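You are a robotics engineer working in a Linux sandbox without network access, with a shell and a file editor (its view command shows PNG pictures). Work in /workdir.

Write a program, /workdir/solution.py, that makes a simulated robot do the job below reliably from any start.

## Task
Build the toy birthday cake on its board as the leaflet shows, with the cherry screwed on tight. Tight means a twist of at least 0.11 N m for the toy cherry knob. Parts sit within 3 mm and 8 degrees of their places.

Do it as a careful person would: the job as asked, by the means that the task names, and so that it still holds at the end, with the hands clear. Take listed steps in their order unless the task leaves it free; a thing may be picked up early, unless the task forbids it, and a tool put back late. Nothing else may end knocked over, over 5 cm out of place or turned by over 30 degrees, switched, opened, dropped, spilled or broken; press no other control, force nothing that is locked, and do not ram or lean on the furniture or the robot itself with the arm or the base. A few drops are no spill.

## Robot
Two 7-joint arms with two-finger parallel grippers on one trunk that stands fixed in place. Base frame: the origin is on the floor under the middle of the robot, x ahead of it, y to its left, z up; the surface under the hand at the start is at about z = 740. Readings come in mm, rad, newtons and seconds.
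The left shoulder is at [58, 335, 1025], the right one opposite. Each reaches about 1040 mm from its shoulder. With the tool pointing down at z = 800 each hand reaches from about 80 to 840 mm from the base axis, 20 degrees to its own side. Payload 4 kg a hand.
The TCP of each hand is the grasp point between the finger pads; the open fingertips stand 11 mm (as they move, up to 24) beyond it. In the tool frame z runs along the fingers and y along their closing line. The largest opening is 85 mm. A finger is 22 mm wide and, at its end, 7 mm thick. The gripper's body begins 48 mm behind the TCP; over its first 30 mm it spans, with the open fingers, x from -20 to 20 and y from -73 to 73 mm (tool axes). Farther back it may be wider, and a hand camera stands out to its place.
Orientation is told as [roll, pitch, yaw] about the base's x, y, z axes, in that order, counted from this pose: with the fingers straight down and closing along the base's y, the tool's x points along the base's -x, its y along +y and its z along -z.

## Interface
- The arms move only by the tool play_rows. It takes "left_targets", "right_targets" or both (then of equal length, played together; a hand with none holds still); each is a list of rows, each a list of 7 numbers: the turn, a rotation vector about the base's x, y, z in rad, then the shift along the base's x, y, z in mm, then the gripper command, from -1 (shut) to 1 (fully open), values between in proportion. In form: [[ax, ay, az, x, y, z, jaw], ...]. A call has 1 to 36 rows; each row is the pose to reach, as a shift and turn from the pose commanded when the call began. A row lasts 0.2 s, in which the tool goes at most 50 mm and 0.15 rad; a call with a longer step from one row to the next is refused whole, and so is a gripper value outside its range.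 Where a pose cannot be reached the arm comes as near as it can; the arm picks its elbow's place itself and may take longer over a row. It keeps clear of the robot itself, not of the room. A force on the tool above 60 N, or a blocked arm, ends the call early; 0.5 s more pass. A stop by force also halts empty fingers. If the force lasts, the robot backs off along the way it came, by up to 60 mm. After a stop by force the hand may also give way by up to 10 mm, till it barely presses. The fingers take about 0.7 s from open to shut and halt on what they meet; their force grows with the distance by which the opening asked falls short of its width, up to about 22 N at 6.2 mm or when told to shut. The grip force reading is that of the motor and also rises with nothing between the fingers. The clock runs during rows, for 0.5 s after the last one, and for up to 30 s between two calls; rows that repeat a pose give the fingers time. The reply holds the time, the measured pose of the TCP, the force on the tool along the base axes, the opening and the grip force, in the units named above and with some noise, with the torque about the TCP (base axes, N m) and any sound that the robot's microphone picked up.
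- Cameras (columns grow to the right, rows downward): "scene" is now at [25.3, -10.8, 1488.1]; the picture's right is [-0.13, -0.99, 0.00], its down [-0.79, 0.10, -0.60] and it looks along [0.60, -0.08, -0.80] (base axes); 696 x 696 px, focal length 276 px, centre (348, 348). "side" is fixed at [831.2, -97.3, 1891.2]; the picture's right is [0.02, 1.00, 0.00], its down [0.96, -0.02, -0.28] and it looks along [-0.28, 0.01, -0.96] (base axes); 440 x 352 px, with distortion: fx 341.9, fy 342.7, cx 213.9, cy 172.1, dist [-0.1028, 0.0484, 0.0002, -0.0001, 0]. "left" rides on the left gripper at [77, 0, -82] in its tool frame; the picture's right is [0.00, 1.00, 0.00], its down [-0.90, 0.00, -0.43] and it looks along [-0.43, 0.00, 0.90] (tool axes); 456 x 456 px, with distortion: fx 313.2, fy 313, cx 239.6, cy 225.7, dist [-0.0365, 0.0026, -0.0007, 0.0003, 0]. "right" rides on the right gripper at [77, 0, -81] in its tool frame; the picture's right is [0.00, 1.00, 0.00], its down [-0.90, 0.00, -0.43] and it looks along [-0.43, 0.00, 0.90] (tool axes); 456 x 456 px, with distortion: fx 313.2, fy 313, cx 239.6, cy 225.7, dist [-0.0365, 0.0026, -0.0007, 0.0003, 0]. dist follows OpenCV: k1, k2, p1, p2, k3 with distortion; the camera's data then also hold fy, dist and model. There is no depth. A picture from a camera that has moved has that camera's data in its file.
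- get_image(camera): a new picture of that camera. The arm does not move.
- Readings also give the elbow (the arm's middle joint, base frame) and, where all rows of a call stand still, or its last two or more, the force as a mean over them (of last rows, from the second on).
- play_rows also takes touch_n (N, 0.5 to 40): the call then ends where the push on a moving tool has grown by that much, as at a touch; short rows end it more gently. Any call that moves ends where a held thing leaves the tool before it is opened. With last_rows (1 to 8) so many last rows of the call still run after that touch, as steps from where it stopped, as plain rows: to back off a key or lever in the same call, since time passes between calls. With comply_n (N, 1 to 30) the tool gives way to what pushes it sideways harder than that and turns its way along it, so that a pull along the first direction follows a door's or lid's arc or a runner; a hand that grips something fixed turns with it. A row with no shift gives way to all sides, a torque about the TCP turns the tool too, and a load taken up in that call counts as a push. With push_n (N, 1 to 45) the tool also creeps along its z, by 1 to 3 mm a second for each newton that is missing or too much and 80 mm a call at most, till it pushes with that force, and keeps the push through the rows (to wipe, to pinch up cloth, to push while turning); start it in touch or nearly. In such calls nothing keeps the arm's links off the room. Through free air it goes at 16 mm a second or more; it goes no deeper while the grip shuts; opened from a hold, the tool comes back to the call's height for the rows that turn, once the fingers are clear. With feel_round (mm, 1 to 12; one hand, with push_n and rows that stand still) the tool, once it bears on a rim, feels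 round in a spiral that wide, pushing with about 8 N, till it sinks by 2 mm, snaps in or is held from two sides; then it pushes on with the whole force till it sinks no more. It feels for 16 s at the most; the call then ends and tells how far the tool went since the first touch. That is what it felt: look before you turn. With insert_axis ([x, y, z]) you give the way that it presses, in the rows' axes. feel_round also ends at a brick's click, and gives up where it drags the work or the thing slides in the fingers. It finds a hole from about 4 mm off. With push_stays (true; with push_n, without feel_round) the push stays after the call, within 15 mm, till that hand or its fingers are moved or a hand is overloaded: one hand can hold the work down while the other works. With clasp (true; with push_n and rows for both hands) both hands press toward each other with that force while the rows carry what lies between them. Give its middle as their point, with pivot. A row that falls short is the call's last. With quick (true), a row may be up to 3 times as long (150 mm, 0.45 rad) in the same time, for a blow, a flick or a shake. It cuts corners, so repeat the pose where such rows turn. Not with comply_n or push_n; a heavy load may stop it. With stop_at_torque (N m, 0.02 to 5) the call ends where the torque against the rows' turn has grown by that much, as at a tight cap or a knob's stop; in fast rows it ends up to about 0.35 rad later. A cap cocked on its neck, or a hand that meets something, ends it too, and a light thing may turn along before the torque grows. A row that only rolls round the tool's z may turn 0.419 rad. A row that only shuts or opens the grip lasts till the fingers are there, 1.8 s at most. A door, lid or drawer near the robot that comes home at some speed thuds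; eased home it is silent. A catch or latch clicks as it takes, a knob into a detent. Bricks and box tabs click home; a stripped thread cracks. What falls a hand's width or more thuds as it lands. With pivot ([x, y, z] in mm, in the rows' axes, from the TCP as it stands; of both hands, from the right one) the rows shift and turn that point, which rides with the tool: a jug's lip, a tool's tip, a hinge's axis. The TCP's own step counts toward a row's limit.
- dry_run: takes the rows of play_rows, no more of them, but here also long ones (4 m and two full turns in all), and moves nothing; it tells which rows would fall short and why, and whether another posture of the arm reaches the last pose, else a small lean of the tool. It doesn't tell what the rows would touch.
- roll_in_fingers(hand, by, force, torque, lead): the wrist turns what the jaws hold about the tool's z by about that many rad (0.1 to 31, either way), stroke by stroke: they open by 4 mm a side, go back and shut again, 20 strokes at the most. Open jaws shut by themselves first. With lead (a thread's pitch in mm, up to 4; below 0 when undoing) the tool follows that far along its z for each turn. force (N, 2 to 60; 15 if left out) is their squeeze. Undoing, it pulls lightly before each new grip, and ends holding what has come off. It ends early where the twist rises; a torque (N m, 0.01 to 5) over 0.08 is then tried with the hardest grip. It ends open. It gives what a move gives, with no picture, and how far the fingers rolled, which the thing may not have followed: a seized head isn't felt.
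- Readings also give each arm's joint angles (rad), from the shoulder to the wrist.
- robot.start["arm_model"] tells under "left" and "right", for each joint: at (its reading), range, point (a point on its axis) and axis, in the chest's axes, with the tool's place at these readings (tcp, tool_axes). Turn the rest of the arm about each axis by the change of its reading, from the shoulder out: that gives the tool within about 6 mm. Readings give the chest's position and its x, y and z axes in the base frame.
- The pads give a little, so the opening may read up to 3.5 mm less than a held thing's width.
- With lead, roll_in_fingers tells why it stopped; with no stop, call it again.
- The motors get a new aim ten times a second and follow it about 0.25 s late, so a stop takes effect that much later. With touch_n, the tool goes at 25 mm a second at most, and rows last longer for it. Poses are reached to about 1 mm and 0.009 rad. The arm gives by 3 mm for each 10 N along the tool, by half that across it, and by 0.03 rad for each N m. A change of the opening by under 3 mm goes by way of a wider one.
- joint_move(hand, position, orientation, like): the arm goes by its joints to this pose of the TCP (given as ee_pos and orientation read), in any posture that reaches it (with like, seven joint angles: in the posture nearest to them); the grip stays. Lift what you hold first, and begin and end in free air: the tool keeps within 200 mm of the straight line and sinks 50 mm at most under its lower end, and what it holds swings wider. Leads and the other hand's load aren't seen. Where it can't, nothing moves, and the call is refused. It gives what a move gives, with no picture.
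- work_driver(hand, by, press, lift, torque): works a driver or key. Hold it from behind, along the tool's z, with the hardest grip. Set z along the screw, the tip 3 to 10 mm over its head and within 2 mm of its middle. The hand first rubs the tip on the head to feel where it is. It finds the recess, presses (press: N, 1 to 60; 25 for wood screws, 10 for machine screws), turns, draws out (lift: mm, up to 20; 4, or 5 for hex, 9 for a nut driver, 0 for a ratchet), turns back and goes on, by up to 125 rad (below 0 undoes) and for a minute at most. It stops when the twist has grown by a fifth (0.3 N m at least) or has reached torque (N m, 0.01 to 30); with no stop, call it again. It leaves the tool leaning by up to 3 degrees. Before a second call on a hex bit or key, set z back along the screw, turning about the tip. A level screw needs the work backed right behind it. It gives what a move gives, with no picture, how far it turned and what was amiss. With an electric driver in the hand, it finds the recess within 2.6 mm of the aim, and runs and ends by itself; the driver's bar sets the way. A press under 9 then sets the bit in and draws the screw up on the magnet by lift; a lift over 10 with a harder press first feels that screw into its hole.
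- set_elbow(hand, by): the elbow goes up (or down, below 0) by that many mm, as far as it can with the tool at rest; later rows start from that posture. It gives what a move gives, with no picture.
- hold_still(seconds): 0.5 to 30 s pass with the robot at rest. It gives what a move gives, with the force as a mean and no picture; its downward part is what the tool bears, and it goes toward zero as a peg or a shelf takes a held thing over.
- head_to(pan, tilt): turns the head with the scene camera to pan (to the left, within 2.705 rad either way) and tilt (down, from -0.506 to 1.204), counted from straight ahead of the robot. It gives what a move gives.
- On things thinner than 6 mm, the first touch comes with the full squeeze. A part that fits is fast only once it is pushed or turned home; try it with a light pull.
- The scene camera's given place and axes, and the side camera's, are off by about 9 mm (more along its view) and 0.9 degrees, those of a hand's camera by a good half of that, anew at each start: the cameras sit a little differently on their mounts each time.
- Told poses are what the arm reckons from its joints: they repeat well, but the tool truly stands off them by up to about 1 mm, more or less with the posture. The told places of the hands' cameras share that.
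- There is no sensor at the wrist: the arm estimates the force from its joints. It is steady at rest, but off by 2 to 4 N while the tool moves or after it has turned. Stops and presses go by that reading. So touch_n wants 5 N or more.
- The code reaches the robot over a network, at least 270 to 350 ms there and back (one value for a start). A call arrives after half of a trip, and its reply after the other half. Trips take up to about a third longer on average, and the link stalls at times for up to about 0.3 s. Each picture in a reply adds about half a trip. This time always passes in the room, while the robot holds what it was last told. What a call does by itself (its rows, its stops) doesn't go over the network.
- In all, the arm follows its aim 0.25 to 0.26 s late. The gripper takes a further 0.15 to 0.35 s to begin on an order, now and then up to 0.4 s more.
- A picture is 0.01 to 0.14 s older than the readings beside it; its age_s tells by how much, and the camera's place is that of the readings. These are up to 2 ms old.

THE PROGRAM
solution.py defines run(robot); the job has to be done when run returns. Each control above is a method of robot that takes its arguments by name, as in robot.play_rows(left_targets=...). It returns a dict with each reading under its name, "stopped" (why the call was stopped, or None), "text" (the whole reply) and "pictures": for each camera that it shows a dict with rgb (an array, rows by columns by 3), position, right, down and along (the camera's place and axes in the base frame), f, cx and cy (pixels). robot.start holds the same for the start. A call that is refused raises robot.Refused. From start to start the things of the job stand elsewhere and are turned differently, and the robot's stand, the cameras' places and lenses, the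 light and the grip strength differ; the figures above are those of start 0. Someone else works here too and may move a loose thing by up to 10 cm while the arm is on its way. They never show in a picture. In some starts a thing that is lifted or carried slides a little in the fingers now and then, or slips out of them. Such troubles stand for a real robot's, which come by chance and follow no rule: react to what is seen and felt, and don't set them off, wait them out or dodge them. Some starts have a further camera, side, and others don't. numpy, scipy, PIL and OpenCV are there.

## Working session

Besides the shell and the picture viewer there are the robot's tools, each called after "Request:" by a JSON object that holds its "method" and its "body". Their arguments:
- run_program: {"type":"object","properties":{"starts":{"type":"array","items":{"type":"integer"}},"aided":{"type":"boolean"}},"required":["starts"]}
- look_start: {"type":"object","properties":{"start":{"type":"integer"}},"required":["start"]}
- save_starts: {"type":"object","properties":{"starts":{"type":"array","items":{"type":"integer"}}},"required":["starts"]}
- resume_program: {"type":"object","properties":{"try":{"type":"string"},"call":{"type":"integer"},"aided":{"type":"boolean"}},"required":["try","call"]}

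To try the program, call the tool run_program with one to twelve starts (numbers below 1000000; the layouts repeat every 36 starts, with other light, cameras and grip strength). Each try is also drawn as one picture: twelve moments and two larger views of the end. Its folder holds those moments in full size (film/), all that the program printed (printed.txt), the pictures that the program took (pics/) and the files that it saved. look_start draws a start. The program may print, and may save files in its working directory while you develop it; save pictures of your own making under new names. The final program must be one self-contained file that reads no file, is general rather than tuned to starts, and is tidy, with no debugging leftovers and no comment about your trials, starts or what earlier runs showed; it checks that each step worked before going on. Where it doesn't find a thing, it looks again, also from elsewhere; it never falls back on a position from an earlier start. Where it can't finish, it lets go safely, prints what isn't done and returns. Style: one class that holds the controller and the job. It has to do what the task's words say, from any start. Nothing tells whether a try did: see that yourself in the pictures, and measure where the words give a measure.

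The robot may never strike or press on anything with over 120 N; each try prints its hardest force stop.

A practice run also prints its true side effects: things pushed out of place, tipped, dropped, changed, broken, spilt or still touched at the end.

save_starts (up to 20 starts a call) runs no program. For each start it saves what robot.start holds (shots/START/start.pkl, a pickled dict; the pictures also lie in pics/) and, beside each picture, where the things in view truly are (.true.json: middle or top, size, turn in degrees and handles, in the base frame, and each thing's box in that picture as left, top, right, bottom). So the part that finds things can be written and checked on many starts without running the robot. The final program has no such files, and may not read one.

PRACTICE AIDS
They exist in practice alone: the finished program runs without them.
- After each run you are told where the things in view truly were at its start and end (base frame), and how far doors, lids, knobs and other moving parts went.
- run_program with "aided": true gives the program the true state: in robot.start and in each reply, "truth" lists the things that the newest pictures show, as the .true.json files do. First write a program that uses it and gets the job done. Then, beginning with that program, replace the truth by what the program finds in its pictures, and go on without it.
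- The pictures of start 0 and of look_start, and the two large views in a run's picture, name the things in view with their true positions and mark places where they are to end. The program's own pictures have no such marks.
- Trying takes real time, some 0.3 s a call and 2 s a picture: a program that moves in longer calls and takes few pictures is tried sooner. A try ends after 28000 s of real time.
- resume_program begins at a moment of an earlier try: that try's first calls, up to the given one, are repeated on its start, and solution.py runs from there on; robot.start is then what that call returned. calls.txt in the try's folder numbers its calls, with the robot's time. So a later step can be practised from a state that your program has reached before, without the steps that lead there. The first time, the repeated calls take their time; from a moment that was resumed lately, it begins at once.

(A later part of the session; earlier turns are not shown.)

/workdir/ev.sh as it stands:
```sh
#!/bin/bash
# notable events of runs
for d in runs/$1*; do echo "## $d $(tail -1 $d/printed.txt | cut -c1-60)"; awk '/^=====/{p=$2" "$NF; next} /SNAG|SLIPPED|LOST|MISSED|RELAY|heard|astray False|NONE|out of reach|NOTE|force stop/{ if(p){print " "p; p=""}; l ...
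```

Request:
{"method": "run_program", "body": {"starts": [98,99,100,101,102,103,104,105,106,107,108,109]}}

```text
start 98: the program ran to its end; ended at 1817 s after 691 calls; force stops 0; side effects: none; picture: runs/030_start98/film.png
truly, at the start (base frame, mm): chocolate toy slice middle [449.0, 276.0, 758.0], turned -154.0 degrees; pink toy slice middle [719.0, -231.0, 758.0], turned 177.0 degrees; chocolate toy slice middle [503.0, 132.0, 758.0], turned -179.0 degrees; pink toy slice middle [667.0, -562.0, 758.0], turned 158.0 degrees; chocolate toy slice middle [465.0, 6.0, 758.0], turned -109.0 degrees; pink toy slice middle [612.0, 149.0, 758.0], turned 134.0 degrees; six-sided toy cake core middle [544.0, -367.0, 793.0], turned 179.0 degrees; toy sponge disc middle [455.0, -350.0, 747.0], turned 129.0 degrees; toy jam disc middle [686.0, -414.0, 744.0], turned -86.0 degrees; toy cream disc middle [788.0, -373.0, 744.0], turned 148.0 degrees; toy sponge disc middle [945.0, -374.0, 747.0], turned -118.0 degrees; toy icing disc middle [627.0, -274.0, 746.0], turned 18.0 degrees; toy berry middle [564.0, 318.0, 761.0], turned -132.0 degrees; toy candle middle [775.0, 285.0, 783.0], turned -90.0 degrees; toy berry middle [911.0, 220.0, 761.0], turned -82.0 degrees; toy candle middle [775.0, 205.0, 783.0], turned -90.0 degrees
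truly, at the end (base frame, mm): chocolate toy slice middle [670.0, -101.0, 788.0], turned -93.0 degrees; pink toy slice middle [626.0, -76.0, 788.0], turned -153.0 degrees; chocolate toy slice middle [626.0, -24.0, 788.0], turned 148.0 degrees; pink toy slice middle [670.0, 2.0, 788.0], turned 88.0 degrees; chocolate toy slice middle [714.0, -24.0, 788.0], turned 28.0 degrees; pink toy slice middle [715.0, -75.0, 788.0], turned -33.0 degrees; six-sided toy cake core middle [670.0, -50.0, 823.0], turned -151.0 degrees; toy sponge disc middle [670.0, -50.0, 845.0], turned 163.0 degrees; toy jam disc middle [670.0, -50.0, 824.0], turned -51.0 degrees; toy cream disc middle [670.0, -50.0, 833.0], turned -178.0 degrees; toy sponge disc middle [670.0, -51.0, 813.0], turned -114.0 degrees; toy icing disc middle [670.0, -50.0, 858.0], turned 47.0 degrees; toy berry middle [624.0, -23.0, 813.0], turned -163.0 degrees; toy candle middle [624.0, -76.0, 829.0], turned -98.0 degrees; toy berry middle [670.0, -103.0, 813.0], turned -167.0 degrees; toy candle middle [717.0, -76.0, 829.0], turned -105.0 degrees
The pink slice slipped out of the fingers.
Looking for the pink slice.
Looking for the pink slice.
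The cherry slipped out of the fingers.
Looking for the cherry.
The berry slipped out of the fingers.
Looking for the berry.
The cake is built and the cherry is tight.

start 99: the program ran to its end; ended at 1519 s after 627 calls; force stops 0; side effects: none; picture: runs/030_start99/film.png
truly, at the start (base frame, mm): chocolate toy slice middle [609.0, 368.0, 758.0], turned 39.0 degrees; pink toy slice middle [334.0, -187.0, 758.0], turned 170.0 degrees; chocolate toy slice middle [578.0, 131.0, 758.0], turned 149.0 degrees; pink toy slice middle [602.0, -569.0, 758.0], turned -110.0 degrees; chocolate toy slice middle [441.0, 30.0, 758.0], turned -166.0 degrees; pink toy slice middle [337.0, 159.0, 758.0], turned -129.0 degrees; six-sided toy cake core middle [567.0, -314.0, 793.0], turned 3.0 degrees; toy sponge disc middle [670.0, -328.0, 747.0], turned 98.0 degrees; toy jam disc middle [664.0, -446.0, 744.0], turned -104.0 degrees; toy cream disc middle [441.0, -131.0, 744.0], turned 34.0 degrees; toy sponge disc middle [751.0, -360.0, 747.0], turned 98.0 degrees; toy icing disc middle [736.0, -538.0, 746.0], turned -77.0 degrees; toy berry middle [777.0, 204.0, 761.0], turned -148.0 degrees; toy candle middle [698.0, 262.0, 783.0], turned -87.0 degrees; toy berry middle [763.0, -133.0, 761.0], turned 171.0 degrees; toy candle middle [702.0, 182.0, 783.0], turned -87.0 degrees
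truly, at the end (base frame, mm): chocolate toy slice middle [665.0, -74.0, 788.0], turned 28.0 degrees; pink toy slice middle [665.0, -125.0, 788.0], turned -32.0 degrees; chocolate toy slice middle [620.0, -151.0, 788.0], turned -92.0 degrees; pink toy slice middle [620.0, -49.0, 788.0], turned 88.0 degrees; chocolate toy slice middle [576.0, -74.0, 788.0], turned 148.0 degrees; pink toy slice middle [576.0, -126.0, 788.0], turned -152.0 degrees; toy sponge disc middle [621.0, -100.0, 813.0], turned 129.0 degrees; toy jam disc middle [621.0, -101.0, 824.0], turned -72.0 degrees; toy cream disc middle [620.0, -100.0, 833.0], turned 28.0 degrees; toy sponge disc middle [620.0, -100.0, 845.0], turned 123.0 degrees; toy icing disc middle [620.0, -100.0, 858.0], turned -37.0 degrees; toy berry middle [620.0, -154.0, 813.0], turned -81.0 degrees; toy candle middle [666.0, -126.0, 829.0], turned 115.0 degrees; toy berry middle [574.0, -73.0, 813.0], turned 115.0 degrees; toy candle middle [574.0, -127.0, 829.0], turned -117.0 degrees; toy berry middle [667.0, -74.0, 813.0], turned 84.0 degrees
The core slipped out of the fingers.
Looking for the core.
The cherry slipped out of the fingers.
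Looking for the cherry.
The berry slipped out of the fingers.
Looking for the berry.
The candle slipped out of the fingers.
Looking for the candle.
The cake is built and the cherry is tight.

start 100: the program ran to its end; ended at 1615 s after 664 calls; force stops 0; side effects: none; picture: runs/030_start100/film.png
truly, at the start (base frame, mm): chocolate toy slice middle [387.0, 308.0, 758.0], turned 164.0 degrees; pink toy slice middle [528.0, -133.0, 758.0], turned 56.0 degrees; chocolate toy slice middle [640.0, 528.0, 758.0], turned -71.0 degrees; pink toy slice middle [705.0, -336.0, 758.0], turned -48.0 degrees; chocolate toy slice middle [609.0, 341.0, 758.0], turned 69.0 degrees; pink toy slice middle [513.0, 418.0, 758.0], turned -8.0 degrees; six-sided toy cake core middle [333.0, -137.0, 793.0], turned 29.0 degrees; toy sponge disc middle [715.0, -47.0, 747.0], turned -105.0 degrees; toy jam disc middle [548.0, -341.0, 744.0], turned 82.0 degrees; toy cream disc middle [805.0, -33.0, 744.0], turned 96.0 degrees; toy sponge disc middle [540.0, -11.0, 747.0], turned -177.0 degrees; toy icing disc middle [707.0, -147.0, 746.0], turned 57.0 degrees; toy berry middle [761.0, 311.0, 761.0], turned -142.0 degrees; toy candle middle [725.0, 485.0, 783.0], turned -90.0 degrees; toy berry middle [383.0, 384.0, 761.0], turned 70.0 degrees; toy candle middle [725.0, 405.0, 783.0], turned -90.0 degrees
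truly, at the end (base frame, mm): chocolate toy slice middle [576.0, 175.0, 788.0], turned 147.0 degrees; pink toy slice middle [620.0, 201.0, 788.0], turned 86.0 degrees; chocolate toy slice middle [620.0, 99.0, 788.0], turned -93.0 degrees; pink toy slice middle [665.0, 124.0, 788.0], turned -33.0 degrees; chocolate toy slice middle [665.0, 176.0, 788.0], turned 27.0 degrees; pink toy slice middle [576.0, 125.0, 788.0], turned -153.0 degrees; six-sided toy cake core middle [621.0, 150.0, 823.0], turned 88.0 degrees; toy sponge disc middle [621.0, 151.0, 845.0], turned -89.0 degrees; toy jam disc middle [620.0, 151.0, 824.0], turned 150.0 degrees; toy cream disc middle [621.0, 151.0, 833.0], turned 113.0 degrees; toy sponge disc middle [621.0, 151.0, 813.0], turned -104.0 degrees; toy icing disc middle [621.0, 151.0, 858.0], turned -36.0 degrees; toy berry middle [620.0, 96.0, 813.0], turned -38.0 degrees; toy candle middle [666.0, 123.0, 829.0], turned -30.0 degrees; toy berry middle [667.0, 176.0, 813.0], turned 46.0 degrees; toy candle middle [574.0, 124.0, 829.0], turned -120.0 degrees
The chocolate slice slipped out of the fingers.
Looking for the chocolate slice.
The sponge disc slipped out of the fingers.
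Looking for the sponge disc.
The icing disc slipped out of the fingers.
Looking for the icing disc.
The cherry slipped out of the fingers.
Looking for the cherry.
Looking for the cherry.
The berry slipped out of the fingers.
Looking for the berry.
The berry slipped out of the fingers.
Looking for the berry.
The cake is built and the cherry is tight.

start 101: the program ran to its end; ended at 1859 s after 776 calls; force stops 0; side effects: none; picture: runs/030_start101/film.png
truly, at the start (base frame, mm): chocolate toy slice middle [352.0, 179.0, 758.0], turned 175.0 degrees; pink toy slice middle [369.0, -194.0, 758.0], turned -126.0 degrees; chocolate toy slice middle [825.0, 142.0, 758.0], turned -138.0 degrees; pink toy slice middle [491.0, -327.0, 758.0], turned -113.0 degrees; chocolate toy slice middle [533.0, 51.0, 758.0], turned -6.0 degrees; pink toy slice middle [636.0, 239.0, 758.0], turned -78.0 degrees; six-sided toy cake core middle [570.0, -431.0, 793.0], turned 47.0 degrees; toy sponge disc middle [717.0, -481.0, 747.0], turned 77.0 degrees; toy jam disc middle [595.0, -639.0, 744.0], turned -75.0 degrees; toy cream disc middle [834.0, -490.0, 744.0], turned -121.0 degrees; toy sponge disc middle [608.0, -528.0, 747.0], turned -68.0 degrees; toy icing disc middle [697.0, -317.0, 746.0], turned 114.0 degrees; toy berry middle [661.0, 58.0, 761.0], turned -147.0 degrees; toy candle middle [719.0, 182.0, 783.0], turned -87.0 degrees; toy berry middle [441.0, -4.0, 761.0], turned -151.0 degrees; toy candle middle [722.0, 102.0, 783.0], turned -87.0 degrees
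truly, at the end (base frame, mm): chocolate toy slice middle [662.0, -121.0, 788.0], turned 29.0 degrees; pink toy slice middle [663.0, -172.0, 788.0], turned -31.0 degrees; chocolate toy slice middle [574.0, -123.0, 788.0], turned 149.0 degrees; pink toy slice middle [575.0, -174.0, 788.0], turned -152.0 degrees; chocolate toy slice middle [620.0, -199.0, 788.0], turned -92.0 degrees; pink toy slice middle [617.0, -96.0, 788.0], turned 88.0 degrees; six-sided toy cake core middle [618.0, -147.0, 823.0], turned 90.0 degrees; toy sponge disc middle [618.0, -147.0, 845.0], turned 80.0 degrees; toy jam disc middle [618.0, -147.0, 824.0], turned -26.0 degrees; toy cream disc middle [618.0, -147.0, 833.0], turned -88.0 degrees; toy sponge disc middle [618.0, -147.0, 813.0], turned -31.0 degrees; toy icing disc middle [618.0, -147.0, 858.0], turned 131.0 degrees; toy berry middle [664.0, -121.0, 813.0], turned 84.0 degrees; toy candle middle [617.0, -94.0, 829.0], turned -116.0 degrees; toy berry middle [620.0, -201.0, 813.0], turned 152.0 degrees; toy candle middle [573.0, -175.0, 829.0], turned -118.0 degrees
Looking for the pink slice.
Looking for the sponge disc.
The sponge disc slipped out of the fingers.
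Looking for the sponge disc.
The cherry slipped out of the fingers.
Looking for the cherry.
Looking for the berry.
The berry slipped out of the fingers.
Looking for the berry.
The cake is built and the cherry is tight.

start 102: the program ran to its end; ended at 1418 s after 557 calls; force stops 0; side effects: none; picture: runs/030_start102/film.png
truly, at the start (base frame, mm): chocolate toy slice middle [517.0, 138.0, 758.0], turned -104.0 degrees; pink toy slice middle [727.0, -480.0, 758.0], turned -118.0 degrees; chocolate toy slice middle [532.0, 245.0, 758.0], turned 75.0 degrees; pink toy slice middle [566.0, -249.0, 758.0], turned 148.0 degrees; chocolate toy slice middle [486.0, 349.0, 758.0], turned 129.0 degrees; pink toy slice middle [645.0, 185.0, 758.0], turned -102.0 degrees; six-sided toy cake core middle [416.0, 29.0, 793.0], turned -37.0 degrees; toy sponge disc middle [409.0, -520.0, 747.0], turned 69.0 degrees; toy jam disc middle [727.0, -326.0, 744.0], turned 13.0 degrees; toy cream disc middle [728.0, -237.0, 744.0], turned 155.0 degrees; toy sponge disc middle [522.0, -516.0, 747.0], turned 117.0 degrees; toy icing disc middle [517.0, -363.0, 746.0], turned 19.0 degrees; toy berry middle [868.0, 298.0, 761.0], turned -131.0 degrees; toy candle middle [725.0, 285.0, 783.0], turned -90.0 degrees; toy berry middle [769.0, 402.0, 761.0], turned -26.0 degrees; toy candle middle [725.0, 205.0, 783.0], turned -90.0 degrees
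truly, at the end (base frame, mm): chocolate toy slice middle [620.0, -101.0, 788.0], turned -91.0 degrees; pink toy slice middle [576.0, -75.0, 788.0], turned -152.0 degrees; chocolate toy slice middle [576.0, -24.0, 788.0], turned 147.0 degrees; pink toy slice middle [620.0, 1.0, 788.0], turned 88.0 degrees; chocolate toy slice middle [664.0, -24.0, 788.0], turned 27.0 degrees; pink toy slice middle [664.0, -75.0, 788.0], turned -32.0 degrees; six-sided toy cake core middle [620.0, -49.0, 823.0], turned -32.0 degrees; toy sponge disc middle [620.0, -49.0, 845.0], turned 127.0 degrees; toy jam disc middle [620.0, -49.0, 824.0], turned 41.0 degrees; toy cream disc middle [620.0, -49.0, 833.0], turned 175.0 degrees; toy sponge disc middle [620.0, -49.0, 813.0], turned -162.0 degrees; toy icing disc middle [620.0, -49.0, 858.0], turned 53.0 degrees; toy berry middle [620.0, -103.0, 813.0], turned -117.0 degrees; toy candle middle [665.0, -76.0, 829.0], turned -120.0 degrees; toy berry middle [665.0, -23.0, 813.0], turned 2.0 degrees; toy candle middle [575.0, -76.0, 829.0], turned -120.0 degrees
Looking for the chocolate slice.
The sponge disc slipped out of the fingers.
Looking for the sponge disc.
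The cherry slipped out of the fingers.
Looking for the cherry.
The berry slipped out of the fingers.
Looking for the berry.
The berry slipped out of the fingers.
Looking for the berry.
The cake is built and the cherry is tight.

start 103: the program ran to its end; ended at 1300 s after 500 calls; force stops 0; side effects: none; picture: runs/030_start103/film.png
truly, at the start (base frame, mm): chocolate toy slice middle [472.0, 16.0, 758.0], turned -83.0 degrees; pink toy slice middle [342.0, -524.0, 758.0], turned 53.0 degrees; chocolate toy slice middle [572.0, 268.0, 758.0], turned -65.0 degrees; pink toy slice middle [438.0, -291.0, 758.0], turned -21.0 degrees; chocolate toy slice middle [816.0, 176.0, 758.0], turned 137.0 degrees; pink toy slice middle [438.0, 122.0, 758.0], turned 159.0 degrees; six-sided toy cake core middle [532.0, -424.0, 793.0], turned 85.0 degrees; toy sponge disc middle [596.0, -317.0, 747.0], turned -160.0 degrees; toy jam disc middle [720.0, -326.0, 744.0], turned -124.0 degrees; toy cream disc middle [834.0, -457.0, 744.0], turned 129.0 degrees; toy sponge disc middle [752.0, -561.0, 747.0], turned -162.0 degrees; toy icing disc middle [633.0, -422.0, 746.0], turned 99.0 degrees; toy berry middle [566.0, 161.0, 761.0], turned -72.0 degrees; toy candle middle [733.0, 170.0, 783.0], turned -91.0 degrees; toy berry middle [505.0, 86.0, 761.0], turned -180.0 degrees; toy candle middle [731.0, 90.0, 783.0], turned -91.0 degrees
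truly, at the end (base frame, mm): chocolate toy slice middle [576.0, -125.0, 788.0], turned 148.0 degrees; pink toy slice middle [620.0, -99.0, 788.0], turned 88.0 degrees; chocolate toy slice middle [664.0, -125.0, 788.0], turned 27.0 degrees; pink toy slice middle [576.0, -176.0, 788.0], turned -153.0 degrees; chocolate toy slice middle [620.0, -201.0, 788.0], turned -93.0 degrees; pink toy slice middle [665.0, -176.0, 788.0], turned -33.0 degrees; six-sided toy cake core middle [620.0, -151.0, 823.0], turned 89.0 degrees; toy sponge disc middle [620.0, -151.0, 813.0], turned -121.0 degrees; toy jam disc middle [620.0, -151.0, 824.0], turned -105.0 degrees; toy cream disc middle [620.0, -151.0, 833.0], turned 141.0 degrees; toy sponge disc middle [620.0, -150.0, 845.0], turned -115.0 degrees; toy icing disc middle [620.0, -150.0, 858.0], turned 134.0 degrees; toy berry middle [666.0, -124.0, 813.0], turned -103.0 degrees; toy candle middle [574.0, -177.0, 829.0], turned -122.0 degrees; toy berry middle [575.0, -124.0, 813.0], turned 165.0 degrees; toy candle middle [666.0, -177.0, 829.0], turned 13.0 degrees
The sponge disc slipped out of the fingers.
Looking for the sponge disc.
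The cake is built and the cherry is tight.

start 104: the program ran to its end; ended at 1491 s after 584 calls; force stops 0; side effects: none; picture: runs/030_start104/film.png
truly, at the start (base frame, mm): chocolate toy slice middle [470.0, 78.0, 758.0], turned 156.0 degrees; pink toy slice middle [420.0, -248.0, 758.0], turned 60.0 degrees; chocolate toy slice middle [597.0, 90.0, 758.0], turned -50.0 degrees; pink toy slice middle [573.0, -309.0, 758.0], turned -179.0 degrees; chocolate toy slice middle [410.0, -84.0, 758.0], turned -8.0 degrees; pink toy slice middle [484.0, 317.0, 758.0], turned -45.0 degrees; six-sided toy cake core middle [570.0, -528.0, 793.0], turned -100.0 degrees; toy sponge disc middle [645.0, -291.0, 747.0], turned 5.0 degrees; toy jam disc middle [762.0, -605.0, 744.0], turned 173.0 degrees; toy cream disc middle [747.0, -299.0, 744.0], turned 87.0 degrees; toy sponge disc middle [310.0, -263.0, 747.0], turned 59.0 degrees; toy icing disc middle [660.0, -474.0, 746.0], turned -125.0 degrees; toy berry middle [573.0, 234.0, 761.0], turned 35.0 degrees; toy candle middle [715.0, 214.0, 783.0], turned -93.0 degrees; toy berry middle [803.0, 156.0, 761.0], turned 37.0 degrees; toy candle middle [710.0, 134.0, 783.0], turned -93.0 degrees
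truly, at the end (base frame, mm): chocolate toy slice middle [664.0, -74.0, 788.0], turned 27.0 degrees; pink toy slice middle [620.0, -49.0, 788.0], turned 86.0 degrees; chocolate toy slice middle [576.0, -75.0, 788.0], turned 147.0 degrees; pink toy slice middle [576.0, -126.0, 788.0], turned -153.0 degrees; chocolate toy slice middle [620.0, -151.0, 788.0], turned -93.0 degrees; pink toy slice middle [664.0, -126.0, 788.0], turned -32.0 degrees; six-sided toy cake core middle [620.0, -100.0, 823.0], turned -33.0 degrees; toy sponge disc middle [620.0, -100.0, 845.0], turned 24.0 degrees; toy jam disc middle [620.0, -99.0, 824.0], turned -142.0 degrees; toy cream disc middle [620.0, -100.0, 833.0], turned 114.0 degrees; toy sponge disc middle [620.0, -100.0, 813.0], turned 106.0 degrees; toy icing disc middle [621.0, -100.0, 858.0], turned -85.0 degrees; toy berry middle [620.0, -153.0, 813.0], turned 34.0 degrees; toy candle middle [573.0, -127.0, 829.0], turned -124.0 degrees; toy berry middle [666.0, -73.0, 813.0], turned -1.0 degrees; toy candle middle [620.0, -47.0, 829.0], turned -108.0 degrees
Looking for the chocolate slice.
The sponge disc slipped out of the fingers.
Looking for the sponge disc.
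The cherry slipped out of the fingers.
Looking for the cherry.
Looking for the cherry.
The berry slipped out of the fingers.
Looking for the berry.
Looking for the candle.
The cake is built and the cherry is tight.

start 105: the program ran to its end; ended at 1348 s after 519 calls; force stops 0; side effects: none; picture: runs/030_start105/film.png
truly, at the start (base frame, mm): chocolate toy slice middle [878.0, 291.0, 758.0], turned 8.0 degrees; pink toy slice middle [472.0, -346.0, 758.0], turned -111.0 degrees; chocolate toy slice middle [421.0, 52.0, 758.0], turned -36.0 degrees; pink toy slice middle [589.0, -187.0, 758.0], turned 172.0 degrees; chocolate toy slice middle [572.0, 212.0, 758.0], turned -34.0 degrees; pink toy slice middle [443.0, 241.0, 758.0], turned 143.0 degrees; six-sided toy cake core middle [580.0, -292.0, 793.0], turned -93.0 degrees; toy sponge disc middle [648.0, -519.0, 747.0], turned 15.0 degrees; toy jam disc middle [469.0, -187.0, 744.0], turned -130.0 degrees; toy cream disc middle [796.0, -322.0, 744.0], turned -172.0 degrees; toy sponge disc middle [676.0, -265.0, 747.0], turned 119.0 degrees; toy icing disc middle [570.0, -384.0, 746.0], turned -31.0 degrees; toy berry middle [648.0, 472.0, 761.0], turned -176.0 degrees; toy candle middle [775.0, 335.0, 783.0], turned -90.0 degrees; toy berry middle [814.0, 66.0, 761.0], turned 14.0 degrees; toy candle middle [775.0, 255.0, 783.0], turned -90.0 degrees
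truly, at the end (base frame, mm): chocolate toy slice middle [714.0, 26.0, 788.0], turned 28.0 degrees; pink toy slice middle [714.0, -26.0, 788.0], turned -33.0 degrees; chocolate toy slice middle [670.0, -51.0, 788.0], turned -92.0 degrees; pink toy slice middle [626.0, -26.0, 788.0], turned -153.0 degrees; chocolate toy slice middle [625.0, 25.0, 788.0], turned 147.0 degrees; pink toy slice middle [670.0, 51.0, 788.0], turned 87.0 degrees; six-sided toy cake core middle [670.0, -1.0, 823.0], turned -92.0 degrees; toy sponge disc middle [670.0, -1.0, 845.0], turned 63.0 degrees; toy jam disc middle [670.0, -2.0, 824.0], turned -109.0 degrees; toy cream disc middle [670.0, -2.0, 833.0], turned -139.0 degrees; toy sponge disc middle [671.0, -1.0, 813.0], turned 137.0 degrees; toy icing disc middle [670.0, -1.0, 858.0], turned 1.0 degrees; toy berry middle [716.0, 26.0, 813.0], turned 154.0 degrees; toy candle middle [670.0, 53.0, 829.0], turned -150.0 degrees; toy berry middle [623.0, 26.0, 813.0], turned -1.0 degrees; toy candle middle [624.0, -27.0, 829.0], turned 30.0 degrees
Looking for the pink slice.
Looking for the cherry.
The candle slipped out of the fingers.
Looking for the candle.
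The cake is built and the cherry is tight.

start 106: the program ran to its end; ended at 1314 s after 532 calls; force stops 0; side effects: none; picture: runs/030_start106/film.png
truly, at the start (base frame, mm): chocolate toy slice middle [559.0, 329.0, 758.0], turned -1.0 degrees; pink toy slice middle [410.0, 151.0, 758.0], turned -27.0 degrees; chocolate toy slice middle [541.0, 425.0, 758.0], turned 7.0 degrees; pink toy slice middle [431.0, -24.0, 758.0], turned -152.0 degrees; chocolate toy slice middle [403.0, 287.0, 758.0], turned -165.0 degrees; pink toy slice middle [522.0, 528.0, 758.0], turned -29.0 degrees; six-sided toy cake core middle [588.0, -199.0, 793.0], turned -127.0 degrees; toy sponge disc middle [589.0, -48.0, 747.0], turned 174.0 degrees; toy jam disc middle [693.0, -313.0, 744.0], turned -179.0 degrees; toy cream disc middle [472.0, -269.0, 744.0], turned 37.0 degrees; toy sponge disc middle [778.0, -227.0, 747.0], turned -38.0 degrees; toy icing disc middle [671.0, -88.0, 746.0], turned 107.0 degrees; toy berry middle [807.0, 458.0, 761.0], turned 108.0 degrees; toy candle middle [725.0, 473.0, 783.0], turned -93.0 degrees; toy berry middle [601.0, 465.0, 761.0], turned 20.0 degrees; toy candle middle [720.0, 393.0, 783.0], turned -93.0 degrees
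truly, at the end (base frame, mm): chocolate toy slice middle [620.0, 99.0, 788.0], turned -92.0 degrees; pink toy slice middle [620.0, 201.0, 788.0], turned 88.0 degrees; chocolate toy slice middle [576.0, 176.0, 788.0], turned 148.0 degrees; pink toy slice middle [575.0, 124.0, 788.0], turned -153.0 degrees; chocolate toy slice middle [664.0, 176.0, 788.0], turned 29.0 degrees; pink toy slice middle [664.0, 124.0, 788.0], turned -32.0 degrees; six-sided toy cake core middle [619.0, 149.0, 823.0], turned -92.0 degrees; toy sponge disc middle [619.0, 149.0, 845.0], turned -171.0 degrees; toy jam disc middle [619.0, 149.0, 824.0], turned -133.0 degrees; toy cream disc middle [619.0, 149.0, 833.0], turned 89.0 degrees; toy sponge disc middle [619.0, 149.0, 813.0], turned 85.0 degrees; toy icing disc middle [619.0, 149.0, 858.0], turned 122.0 degrees; toy berry middle [666.0, 176.0, 813.0], turned -11.0 degrees; toy candle middle [620.0, 204.0, 829.0], turned -123.0 degrees; toy berry middle [620.0, 96.0, 813.0], turned -14.0 degrees; toy candle middle [574.0, 123.0, 829.0], turned -123.0 degrees
The pink slice slipped out of the fingers.
Looking for the pink slice.
The pink slice slipped out of the fingers.
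Looking for the pink slice.
The sponge disc slipped out of the fingers.
Looking for the sponge disc.
The cream disc slipped out of the fingers.
Looking for the cream disc.
The cake is built and the cherry is tight.

start 107: the program ran to its end; ended at 1428 s after 561 calls; force stops 0; side effects: none; picture: runs/030_start107/film.png
truly, at the start (base frame, mm): chocolate toy slice middle [448.0, 151.0, 758.0], turned 69.0 degrees; pink toy slice middle [647.0, -318.0, 758.0], turned -93.0 degrees; chocolate toy slice middle [947.0, 331.0, 758.0], turned -180.0 degrees; pink toy slice middle [502.0, -416.0, 758.0], turned 123.0 degrees; chocolate toy slice middle [553.0, 243.0, 758.0], turned 100.0 degrees; pink toy slice middle [485.0, 56.0, 758.0], turned 56.0 degrees; six-sided toy cake core middle [729.0, -489.0, 793.0], turned -89.0 degrees; toy sponge disc middle [494.0, -213.0, 747.0], turned -37.0 degrees; toy jam disc middle [908.0, -290.0, 744.0], turned 58.0 degrees; toy cream disc middle [482.0, -323.0, 744.0], turned -79.0 degrees; toy sponge disc middle [774.0, -216.0, 747.0], turned -153.0 degrees; toy icing disc middle [648.0, -201.0, 746.0], turned 68.0 degrees; toy berry middle [726.0, 190.0, 761.0], turned 133.0 degrees; toy candle middle [776.0, 330.0, 783.0], turned -90.0 degrees; toy berry middle [633.0, 330.0, 761.0], turned 166.0 degrees; toy candle middle [776.0, 250.0, 783.0], turned -90.0 degrees
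truly, at the end (base frame, mm): chocolate toy slice middle [714.0, 25.0, 788.0], turned 27.0 degrees; pink toy slice middle [625.0, -25.0, 788.0], turned -152.0 degrees; chocolate toy slice middle [670.0, -51.0, 788.0], turned -92.0 degrees; pink toy slice middle [714.0, -25.0, 788.0], turned -33.0 degrees; chocolate toy slice middle [626.0, 26.0, 788.0], turned 147.0 degrees; pink toy slice middle [670.0, 51.0, 788.0], turned 87.0 degrees; six-sided toy cake core middle [670.0, 0.0, 823.0], turned -33.0 degrees; toy sponge disc middle [670.0, 0.0, 845.0], turned -13.0 degrees; toy jam disc middle [670.0, 0.0, 824.0], turned 99.0 degrees; toy cream disc middle [670.0, 0.0, 833.0], turned -78.0 degrees; toy sponge disc middle [671.0, 0.0, 813.0], turned -128.0 degrees; toy icing disc middle [670.0, -1.0, 858.0], turned 85.0 degrees; toy berry middle [670.0, -53.0, 813.0], turned 162.0 degrees; toy candle middle [670.0, 53.0, 829.0], turned -133.0 degrees; toy berry middle [624.0, 27.0, 813.0], turned 154.0 degrees; toy candle middle [716.0, -26.0, 829.0], turned -104.0 degrees
Looking for the chocolate slice.
The cherry slipped out of the fingers.
Looking for the cherry.
The berry slipped out of the fingers.
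Looking for the berry.
The candle slipped out of the fingers.
Looking for the candle.
The candle slipped out of the fingers.
Looking for the candle.
The cake is built and the cherry is tight.

start 108: the program ran to its end; ended at 1735 s after 735 calls; force stops 1, the hardest at 65 N; side effects: none; picture: runs/030_start108/film.png
truly, at the start (base frame, mm): chocolate toy slice middle [489.0, 141.0, 758.0], turned 114.0 degrees; pink toy slice middle [411.0, -269.0, 758.0], turned 111.0 degrees; chocolate toy slice middle [664.0, 273.0, 758.0], turned -12.0 degrees; pink toy slice middle [550.0, -247.0, 758.0], turned 143.0 degrees; chocolate toy slice middle [603.0, 122.0, 758.0], turned 75.0 degrees; pink toy slice middle [570.0, 329.0, 758.0], turned -172.0 degrees; six-sided toy cake core middle [659.0, -561.0, 793.0], turned -180.0 degrees; toy sponge disc middle [613.0, -382.0, 747.0], turned -70.0 degrees; toy jam disc middle [570.0, -504.0, 744.0], turned 135.0 degrees; toy cream disc middle [822.0, -287.0, 744.0], turned 179.0 degrees; toy sponge disc middle [719.0, -300.0, 747.0], turned 15.0 degrees; toy icing disc middle [432.0, -365.0, 746.0], turned -148.0 degrees; toy berry middle [682.0, 134.0, 761.0], turned 109.0 degrees; toy candle middle [746.0, 274.0, 783.0], turned -89.0 degrees; toy berry middle [468.0, 275.0, 761.0], turned 0.0 degrees; toy candle middle [747.0, 194.0, 783.0], turned -89.0 degrees
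truly, at the end (base frame, mm): chocolate toy slice middle [665.0, -25.0, 788.0], turned 26.0 degrees; pink toy slice middle [620.0, 1.0, 788.0], turned 86.0 degrees; chocolate toy slice middle [576.0, -24.0, 788.0], turned 146.0 degrees; pink toy slice middle [576.0, -76.0, 788.0], turned -154.0 degrees; chocolate toy slice middle [620.0, -101.0, 788.0], turned -94.0 degrees; pink toy slice middle [664.0, -76.0, 788.0], turned -34.0 degrees; six-sided toy cake core middle [620.0, -50.0, 823.0], turned 150.0 degrees; toy sponge disc middle [620.0, -50.0, 813.0], turned -23.0 degrees; toy jam disc middle [620.0, -50.0, 824.0], turned -177.0 degrees; toy cream disc middle [620.0, -50.0, 833.0], turned -148.0 degrees; toy sponge disc middle [620.0, -50.0, 845.0], turned 41.0 degrees; toy icing disc middle [620.0, -50.0, 858.0], turned -115.0 degrees; toy berry middle [620.0, -104.0, 813.0], turned 159.0 degrees; toy candle middle [665.0, -77.0, 829.0], turned -120.0 degrees; toy berry middle [574.0, -23.0, 813.0], turned -75.0 degrees; toy candle middle [574.0, -77.0, 829.0], turned -160.0 degrees
The pink slice slipped out of the fingers.
Looking for the pink slice.
Looking for the core.
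The cherry slipped out of the fingers.
Looking for the cherry.
The candle slipped out of the fingers.
Looking for the candle.
The candle slipped out of the fingers.
Looking for the candle.
The cake is built and the cherry is tight.

start 109: the program ran to its end; ended at 1755 s after 716 calls; force stops 0; side effects: none; picture: runs/030_start109/film.png
truly, at the start (base frame, mm): chocolate toy slice middle [436.0, -1.0, 758.0], turned -24.0 degrees; pink toy slice middle [817.0, -287.0, 758.0], turned 38.0 degrees; chocolate toy slice middle [480.0, 138.0, 758.0], turned -18.0 degrees; pink toy slice middle [622.0, -182.0, 758.0], turned -153.0 degrees; chocolate toy slice middle [899.0, 331.0, 758.0], turned 97.0 degrees; pink toy slice middle [641.0, 215.0, 758.0], turned 92.0 degrees; six-sided toy cake core middle [749.0, -490.0, 793.0], turned -122.0 degrees; toy sponge disc middle [548.0, -359.0, 747.0], turned 164.0 degrees; toy jam disc middle [682.0, -359.0, 744.0], turned 40.0 degrees; toy cream disc middle [716.0, -201.0, 744.0], turned 19.0 degrees; toy sponge disc middle [524.0, -208.0, 747.0], turned 87.0 degrees; toy icing disc middle [912.0, -324.0, 746.0], turned -18.0 degrees; toy berry middle [619.0, 336.0, 761.0], turned -140.0 degrees; toy candle middle [775.0, 335.0, 783.0], turned -90.0 degrees; toy berry middle [725.0, 240.0, 761.0], turned -1.0 degrees; toy candle middle [775.0, 255.0, 783.0], turned -90.0 degrees
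truly, at the end (base frame, mm): chocolate toy slice middle [670.0, -51.0, 788.0], turned -93.0 degrees; pink toy slice middle [714.0, -26.0, 788.0], turned -34.0 degrees; chocolate toy slice middle [715.0, 26.0, 788.0], turned 28.0 degrees; pink toy slice middle [670.0, 51.0, 788.0], turned 88.0 degrees; chocolate toy slice middle [626.0, 25.0, 788.0], turned 147.0 degrees; pink toy slice middle [626.0, -26.0, 788.0], turned -153.0 degrees; six-sided toy cake core middle [670.0, 0.0, 823.0], turned -91.0 degrees; toy sponge disc middle [670.0, 1.0, 845.0], turned -164.0 degrees; toy jam disc middle [670.0, 1.0, 824.0], turned 72.0 degrees; toy cream disc middle [670.0, 0.0, 833.0], turned 36.0 degrees; toy sponge disc middle [670.0, 0.0, 813.0], turned 112.0 degrees; toy icing disc middle [670.0, 1.0, 858.0], turned 0.0 degrees; toy berry middle [717.0, 26.0, 813.0], turned -169.0 degrees; toy candle middle [670.0, 53.0, 829.0], turned -135.0 degrees; toy berry middle [671.0, -54.0, 813.0], turned -91.0 degrees; toy candle middle [716.0, -27.0, 829.0], turned -6.0 degrees
The core slipped out of the fingers.
Looking for the core.
The candle slipped out of the fingers.
Looking for the candle.
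Looking for the candle.
The cake is built and the cherry is tight.
```

```bash
cd /workdir && ls && cp -r src old/src_030 && ./ev.sh 030_start108 | grep -v SLIPPED | head -80
```

```text
ba.py
ba2.py
ba3.py
ba4.py
base.py
build.sh
calls.sh
cmpcal.py
cs.py
dbg.py
dev.py
drops.json
drops.off
e1.py
ed.py
ev.sh
exp1.py
exp2.py
exp3.py
exphead.py
geo.py
grid.py
last.py
m.py
mont.py
old
pics
pinstat.py
refine.py
resume.txt
runs
seg.sh
shots
snags.py
solution.py
src
start0
stats.py
summ.py
t.py
t1.py
t2.py
t3.py
t4.py
t5.py
tcal.py
tcal2.py
tdet.py
tflip.py
tplan.py
v
## runs/030_start108 The cake is built and the cherry is tight.
 chocolate 124.3
 chocolate 174.2
 pink 333.6
  plan 6.9 (direct inf) ('left', 0) 0 [568.2 328.9 740.2] pick 0.0 ('RELAY', array([400. ,   0. , 740.3]), 0)
  LOST pink slice [399.5   0.7 790.7]
  astray False [0.06, 0.21, -0.1, 0.29, 0.09, -0.49, -1.05]
  NOTE review p35 0.00 [666.2 -76.6 770.3] lean 0 | 0.99 [398.9  -0.1 776.2] lean 179 | 0
 core 469.1
  SNAG 68.0 32.6 33.2 32.9 33.0 33.5 32.2 33.8 32.4
  NOTE board 0.73 [620.5 -50.1 740.3] 29.8 0.72 [620.5 -50.1 740.3] 29.4
  SNAG 32.4 32.1 32.2 32.3 32.1 32.6 32.5 32.8 32.5
  NOTE board 0.72 [620.6 -50.4 740.3] 29.4 0.71 [620.6 -50.4 740.4] 29.2
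  LOST core [379.5 121.3 740.3]
  NOTE review p49 0.00 [620.6 -50.4 770.3] lean 0 | 0.81 [379.4 119.4 740.3] lean 0 | 0
 cherry 944.6
  970.3 r 2 [ 652.5 -129.4  940.2] >> heard: thud
  NOTE emulated drop at 85 mm [ 653.1 -129.9  914. ]
  LOST cherry [ 653.1 -129.9  914. ]
  NOTE review p71 0.14 [620.6 -50.5 871.1] lean 0 | 0.81 [ 714.9 -250.9  758.8] lean 110 | 0
 berry 1267.4
  SNAG 7.3
 candle 1427.2
  1455.4 l 2 [693.3  68.  953.5] >> heard: thud
  NOTE emulated drop at 95 mm [694.2  66.8 896. ]
  LOST candle [694.2  66.8 896. ]
  NOTE review p88 0.00 [620.9   1.9 792.3] lean 0 | 0.66 [693.3  66.6 740.3] lean 0 | 0.59 [693.4  67.  740.8] lean 0 | 0
 candle 1511.7
  1536.5 l 2 [572.7  45.9 952.7] >> heard: thud
  NOTE emulated drop at 123 mm [574.2  47.3 894.8]
  LOST candle [574.2  47.3 894.8]
  found candle NONE
  found candle NONE
  NOTE review p95 0.00 [575.1 -76.5 792.3] lean 0 | 0.61 [573.5  46.1 768.3] lean 0 | 0
  found candle NONE
  found candle NONE
  found candle NONE
  NOTE review p108 0.00 [574.5 -75.9 792.3] lean 0 | 0.79 [573.1  45.8 770.9] lean 0 | 0
```

```bash
cd /workdir && grep -n -i "force\|stop" runs/030_start108/log.txt | head -30; grep -n "core 469" runs/030_start108/log.txt; cat runs/030_start108/printed.txt | tail -5; ls runs/030_start108
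```

```text
255:      . 406.7 r 11 [ 444.8  -39.7 1002.3] e [ -46.6   40.5 -175.5] F [ 1.2  3.7 -0.4] Tz 0.06 gap 37.2 f 0.1 >> stopped in row 1 (right hand): the held thing left the tool; the commanded pose is now the measured 
315:      . 501.0 r 22 [620.6 -50.2 856.7] e [ 1.8  1.1 66.8] F [-1.9  0.6  3.8] Tz -0.02 gap 7.7 f 38.2 7 >> stopped in row 3 (right hand): the force on the tool passed its limit at 65 N (the readings are from
316:      . 504.1 r 23 [620.6 -50.2 856.7] e [ 2.8  1.7 67. ] F [-0.1 -1.3  1.6] Tz 0.0 gap 7.7 f 37.5 12 >> stopped in row 5 (right hand): the force on the tool changed by as much as was asked; the commanded 
319:      . 510.5 r 24 [621.7 -50.9 856.7] e [-0.   0.2 31.6] F [-2.7  1.8  1.4] Tz -0.01 gap 7.7 f 37.9 7 >> stopped in row 15 (right hand): the force on the tool changed by as much as was asked; the commanded
320:      . 513.7 r 11 [621.7 -50.9 856.7] e [-0.2  0.3 31.6] F [0.8 0.6 0.1] Tz 0.02 gap 7.7 f 38.1 12 >> stopped in row 5 (right hand): the force on the tool changed by as much as was asked; the commanded 
323:      . 518.0 r 12 [622.8 -51.5 856.7] e [ 0.1  0.1 32.2] F [-1.   0.5  0.3] Tz 0.19 gap 7.7 f 38.5 7 >> stopped in row 4 (right hand): the force on the tool changed by as much as was asked; the commanded 
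324:      . 521.0 r 11 [622.8 -51.5 856.7] e [ 0.1 -0.3 32.2] F [-1.8  1.7  0.2] Tz -0.09 gap 7.7 f 38.2 12 >> stopped in row 5 (right hand): the force on the tool changed by as much as was asked; the commanded 
327:      . 525.4 r 13 [622.4 -49.8 856.7] e [ 0.1  0.4 32. ] F [ 0.   1.1 -1. ] Tz 0.06 gap 7.7 f 37.5 7 >> stopped in row 5 (right hand): the force on the tool changed by as much as was asked; the commanded 
328:      . 528.5 r 11 [622.4 -49.8 856.7] e [ 0.   0.5 31.9] F [ 1.  -1.3  3.1] Tz 0.01 gap 7.7 f 37.2 12 >> stopped in row 5 (right hand): the force on the tool changed by as much as was asked; the commanded 
331:      . 533.5 r 12 [621.1 -52.  856.7] e [ 0.8  0.  32.1] F [ 2.3  1.7 -1.5] Tz 0.09 gap 7.7 f 37.6 7 >> stopped in row 5 (right hand): the force on the tool changed by as much as was asked; the commanded 
332:      . 536.6 r 11 [621.1 -52.  856.7] e [ 0.6  0.3 32. ] F [-0.5  3.   2.1] Tz -0.03 gap 7.7 f 37.6 12 >> stopped in row 5 (right hand): the force on the tool changed by as much as was asked; the commanded 
335:      . 541.0 r 14 [624.1 -52.3 856.7] e [ 0.4 -0.4 32.5] F [-2.1  1.6  0.3] Tz 0.09 gap 7.7 f 38.3 7 >> stopped in row 5 (right hand): the force on the tool changed by as much as was asked; the commanded 
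336:      . 544.1 r 11 [624.1 -52.3 856.7] e [ 0.5 -0.6 32.5] F [-0.9  1.6  2.1] Tz 0.0 gap 7.7 f 37.8 12 >> stopped in row 4 (right hand): the force on the tool changed by as much as was asked; the commanded 
339:      . 548.7 r 14 [619.3 -49.5 856.7] e [-0.4  0.2 31.2] F [ 0.2 -1.6 -0.4] Tz 0.04 gap 7.7 f 37.6 7 >> stopped in row 6 (right hand): the force on the tool changed by as much as was asked; the commanded 
340:      . 551.7 r 11 [619.3 -49.5 856.7] e [-0.3 -0.  31.2] F [-1.1 -1.2  1.1] Tz 0.0 gap 7.7 f 37.7 12 >> stopped in row 4 (right hand): the force on the tool changed by as much as was asked; the commanded 
343:      . 556.2 r 13 [625.5 -53.1 856.7] e [-0.   0.  32.8] F [-0.1  0.1 -0.5] Tz 0.11 gap 7.7 f 38.6 7 >> stopped in row 6 (right hand): the force on the tool changed by as much as was asked; the commanded 
344:      . 559.2 r 11 [625.5 -53.1 856.7] e [-0.1  0.3 32.8] F [-1.5  0.   1.8] Tz -0.01 gap 7.7 f 37.6 12 >> stopped in row 4 (right hand): the force on the tool changed by as much as was asked; the commanded 
347:      . 563.9 r 14 [617.9 -48.7 856.7] e [ 0.5 -0.6 31.5] F [-0.5  0.4  0.9] Tz -0.01 gap 7.7 f 37.9 7 >> stopped in row 6 (right hand): the force on the tool changed by as much as was asked; the commanded 
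348:      . 567.0 r 11 [617.9 -48.7 856.7] e [ 0.6 -0.6 31.4] F [ 0.8 -1.1  0.5] Tz -0.05 gap 7.7 f 38.3 12 >> stopped in row 5 (right hand): the force on the tool changed by as much as was asked; the commanded 
366:      . 596.7 r 13 [620.7 -49.7 857. ] e [ 0.2 -0.4 31.4] F [-0.4  1.8 -1.5] Tz -0.16 gap 7.7 f 38.4 7 >> stopped in row 6 (right hand): the force on the tool changed by as much as was asked; the commanded 
367:      . 599.7 r 11 [620.7 -49.7 857. ] e [ 0.3  0.1 31.4] F [ 0.  -2.6  1.5] Tz 0.13 gap 7.7 f 38.1 12 >> stopped in row 5 (right hand): the force on the tool changed by as much as was asked; the commanded 
370:      . 604.0 r 12 [620.8 -51.  857. ] e [ 0.5 -0.3 31.5] F [1.5 1.  1.4] Tz -0.11 gap 7.7 f 37.9 7 >> stopped in row 5 (right hand): the force on the tool changed by as much as was asked; the commanded 
371:      . 607.0 r 11 [620.8 -51.  857. ] e [-0.3  0.4 31.1] F [ 0.6  0.9 -0.3] Tz 0.01 gap 7.7 f 37.2 12 >> stopped in row 5 (right hand): the force on the tool changed by as much as was asked; the commanded 
374:      . 611.3 r 12 [620.7 -48.4 857. ] e [ 0.1  0.2 31.2] F [ 0.6 -2.1  0.1] Tz 0.09 gap 7.7 f 38.1 7 >> stopped in row 4 (right hand): the force on the tool changed by as much as was asked; the commanded 
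375:      . 614.6 r 11 [620.7 -48.4 857. ] e [ 0.3 -1.  31.2] F [-1.6  0.4  0.9] Tz -0.03 gap 7.7 f 37.2 12 >> stopped in row 5 (right hand): the force on the tool changed by as much as was asked; the commanded 
378:      . 618.9 r 12 [622.  -49.7 856.9] e [-0.3  0.4 31.3] F [-0.5  0.2 -0.1] Tz 0.01 gap 7.7 f 37.6 7 >> stopped in row 5 (right hand): the force on the tool changed by as much as was asked; the commanded 
379:      . 622.0 r 11 [622.  -49.7 856.9] e [-0.5  0.4 31.3] F [-0.4 -0.6 -1.2] Tz -0.04 gap 7.7 f 37.2 12 >> stopped in row 5 (right hand): the force on the tool changed by as much as was asked; the commanded 
382:      . 626.5 r 12 [619.4 -49.7 857. ] e [ 0.4  0.  31.1] F [-0.4 -0.4  0.5] Tz 0.09 gap 7.7 f 37.9 7 >> stopped in row 5 (right hand): the force on the tool changed by as much as was asked; the commanded 
383:      . 629.6 r 11 [619.4 -49.7 857. ] e [ 0.6  0.3 31.1] F [0.4 0.  1.9] Tz -0.03 gap 7.7 f 38.0 12 >> stopped in row 5 (right hand): the force on the tool changed by as much as was asked; the commanded 
386:      . 634.1 r 14 [620.8 -52.5 857. ] e [ 0.2  0.1 32. ] F [-0.1  1.4  2.2] Tz 0.13 gap 7.7 f 37.7 7 >> stopped in row 5 (right hand): the force on the tool changed by as much as was asked; the commanded 
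296:===== core 469.1
The candle slipped out of the fingers.
Looking for the candle.
The candle slipped out of the fingers.
Looking for the candle.
The cake is built and the cherry is tight.
calls.txt
film
film.png
fits.pkl
log.txt
p108.jpg
p109.jpg
p110.jpg
p111.jpg
p112.jpg
p113.jpg
p114.jpg
p115.jpg
p116.jpg
p17.jpg
p18.jpg
p19.jpg
p20.jpg
p21.jpg
p22.jpg
p23.jpg
p24.jpg
p25.jpg
p26.jpg
p27.jpg
p28.jpg
p29.jpg
p30.jpg
p31.jpg
p32.jpg
p33.jpg
p34.jpg
p35.jpg
p36.jpg
p37.jpg
p38.jpg
p39.jpg
p40.jpg
p41.jpg
p42.jpg
p45.jpg
p48.jpg
p49.jpg
p50.jpg
p51.jpg
p52.jpg
p53.jpg
p54.jpg
p55.jpg
p56.jpg
p57.jpg
p58.jpg
p59.jpg
p60.jpg
p61.jpg
p62.jpg
p63.jpg
p64.jpg
p65.jpg
p66.jpg
p67.jpg
p68.jpg
p69.jpg
p70.jpg
p71.jpg
p72.jpg
p73.jpg
p74.jpg
p75.jpg
p76.jpg
p77.jpg
p78.jpg
p79.jpg
p80.jpg
p81.jpg
p82.jpg
p83.jpg
p84.jpg
p85.jpg
p86.jpg
p87.jpg
p88.jpg
p89.jpg
p90.jpg
p91.jpg
p92.jpg
p93.jpg
p94.jpg
p95.jpg
p96.jpg
p97.jpg
pics
printed.txt
solution.py
states.pkl
```

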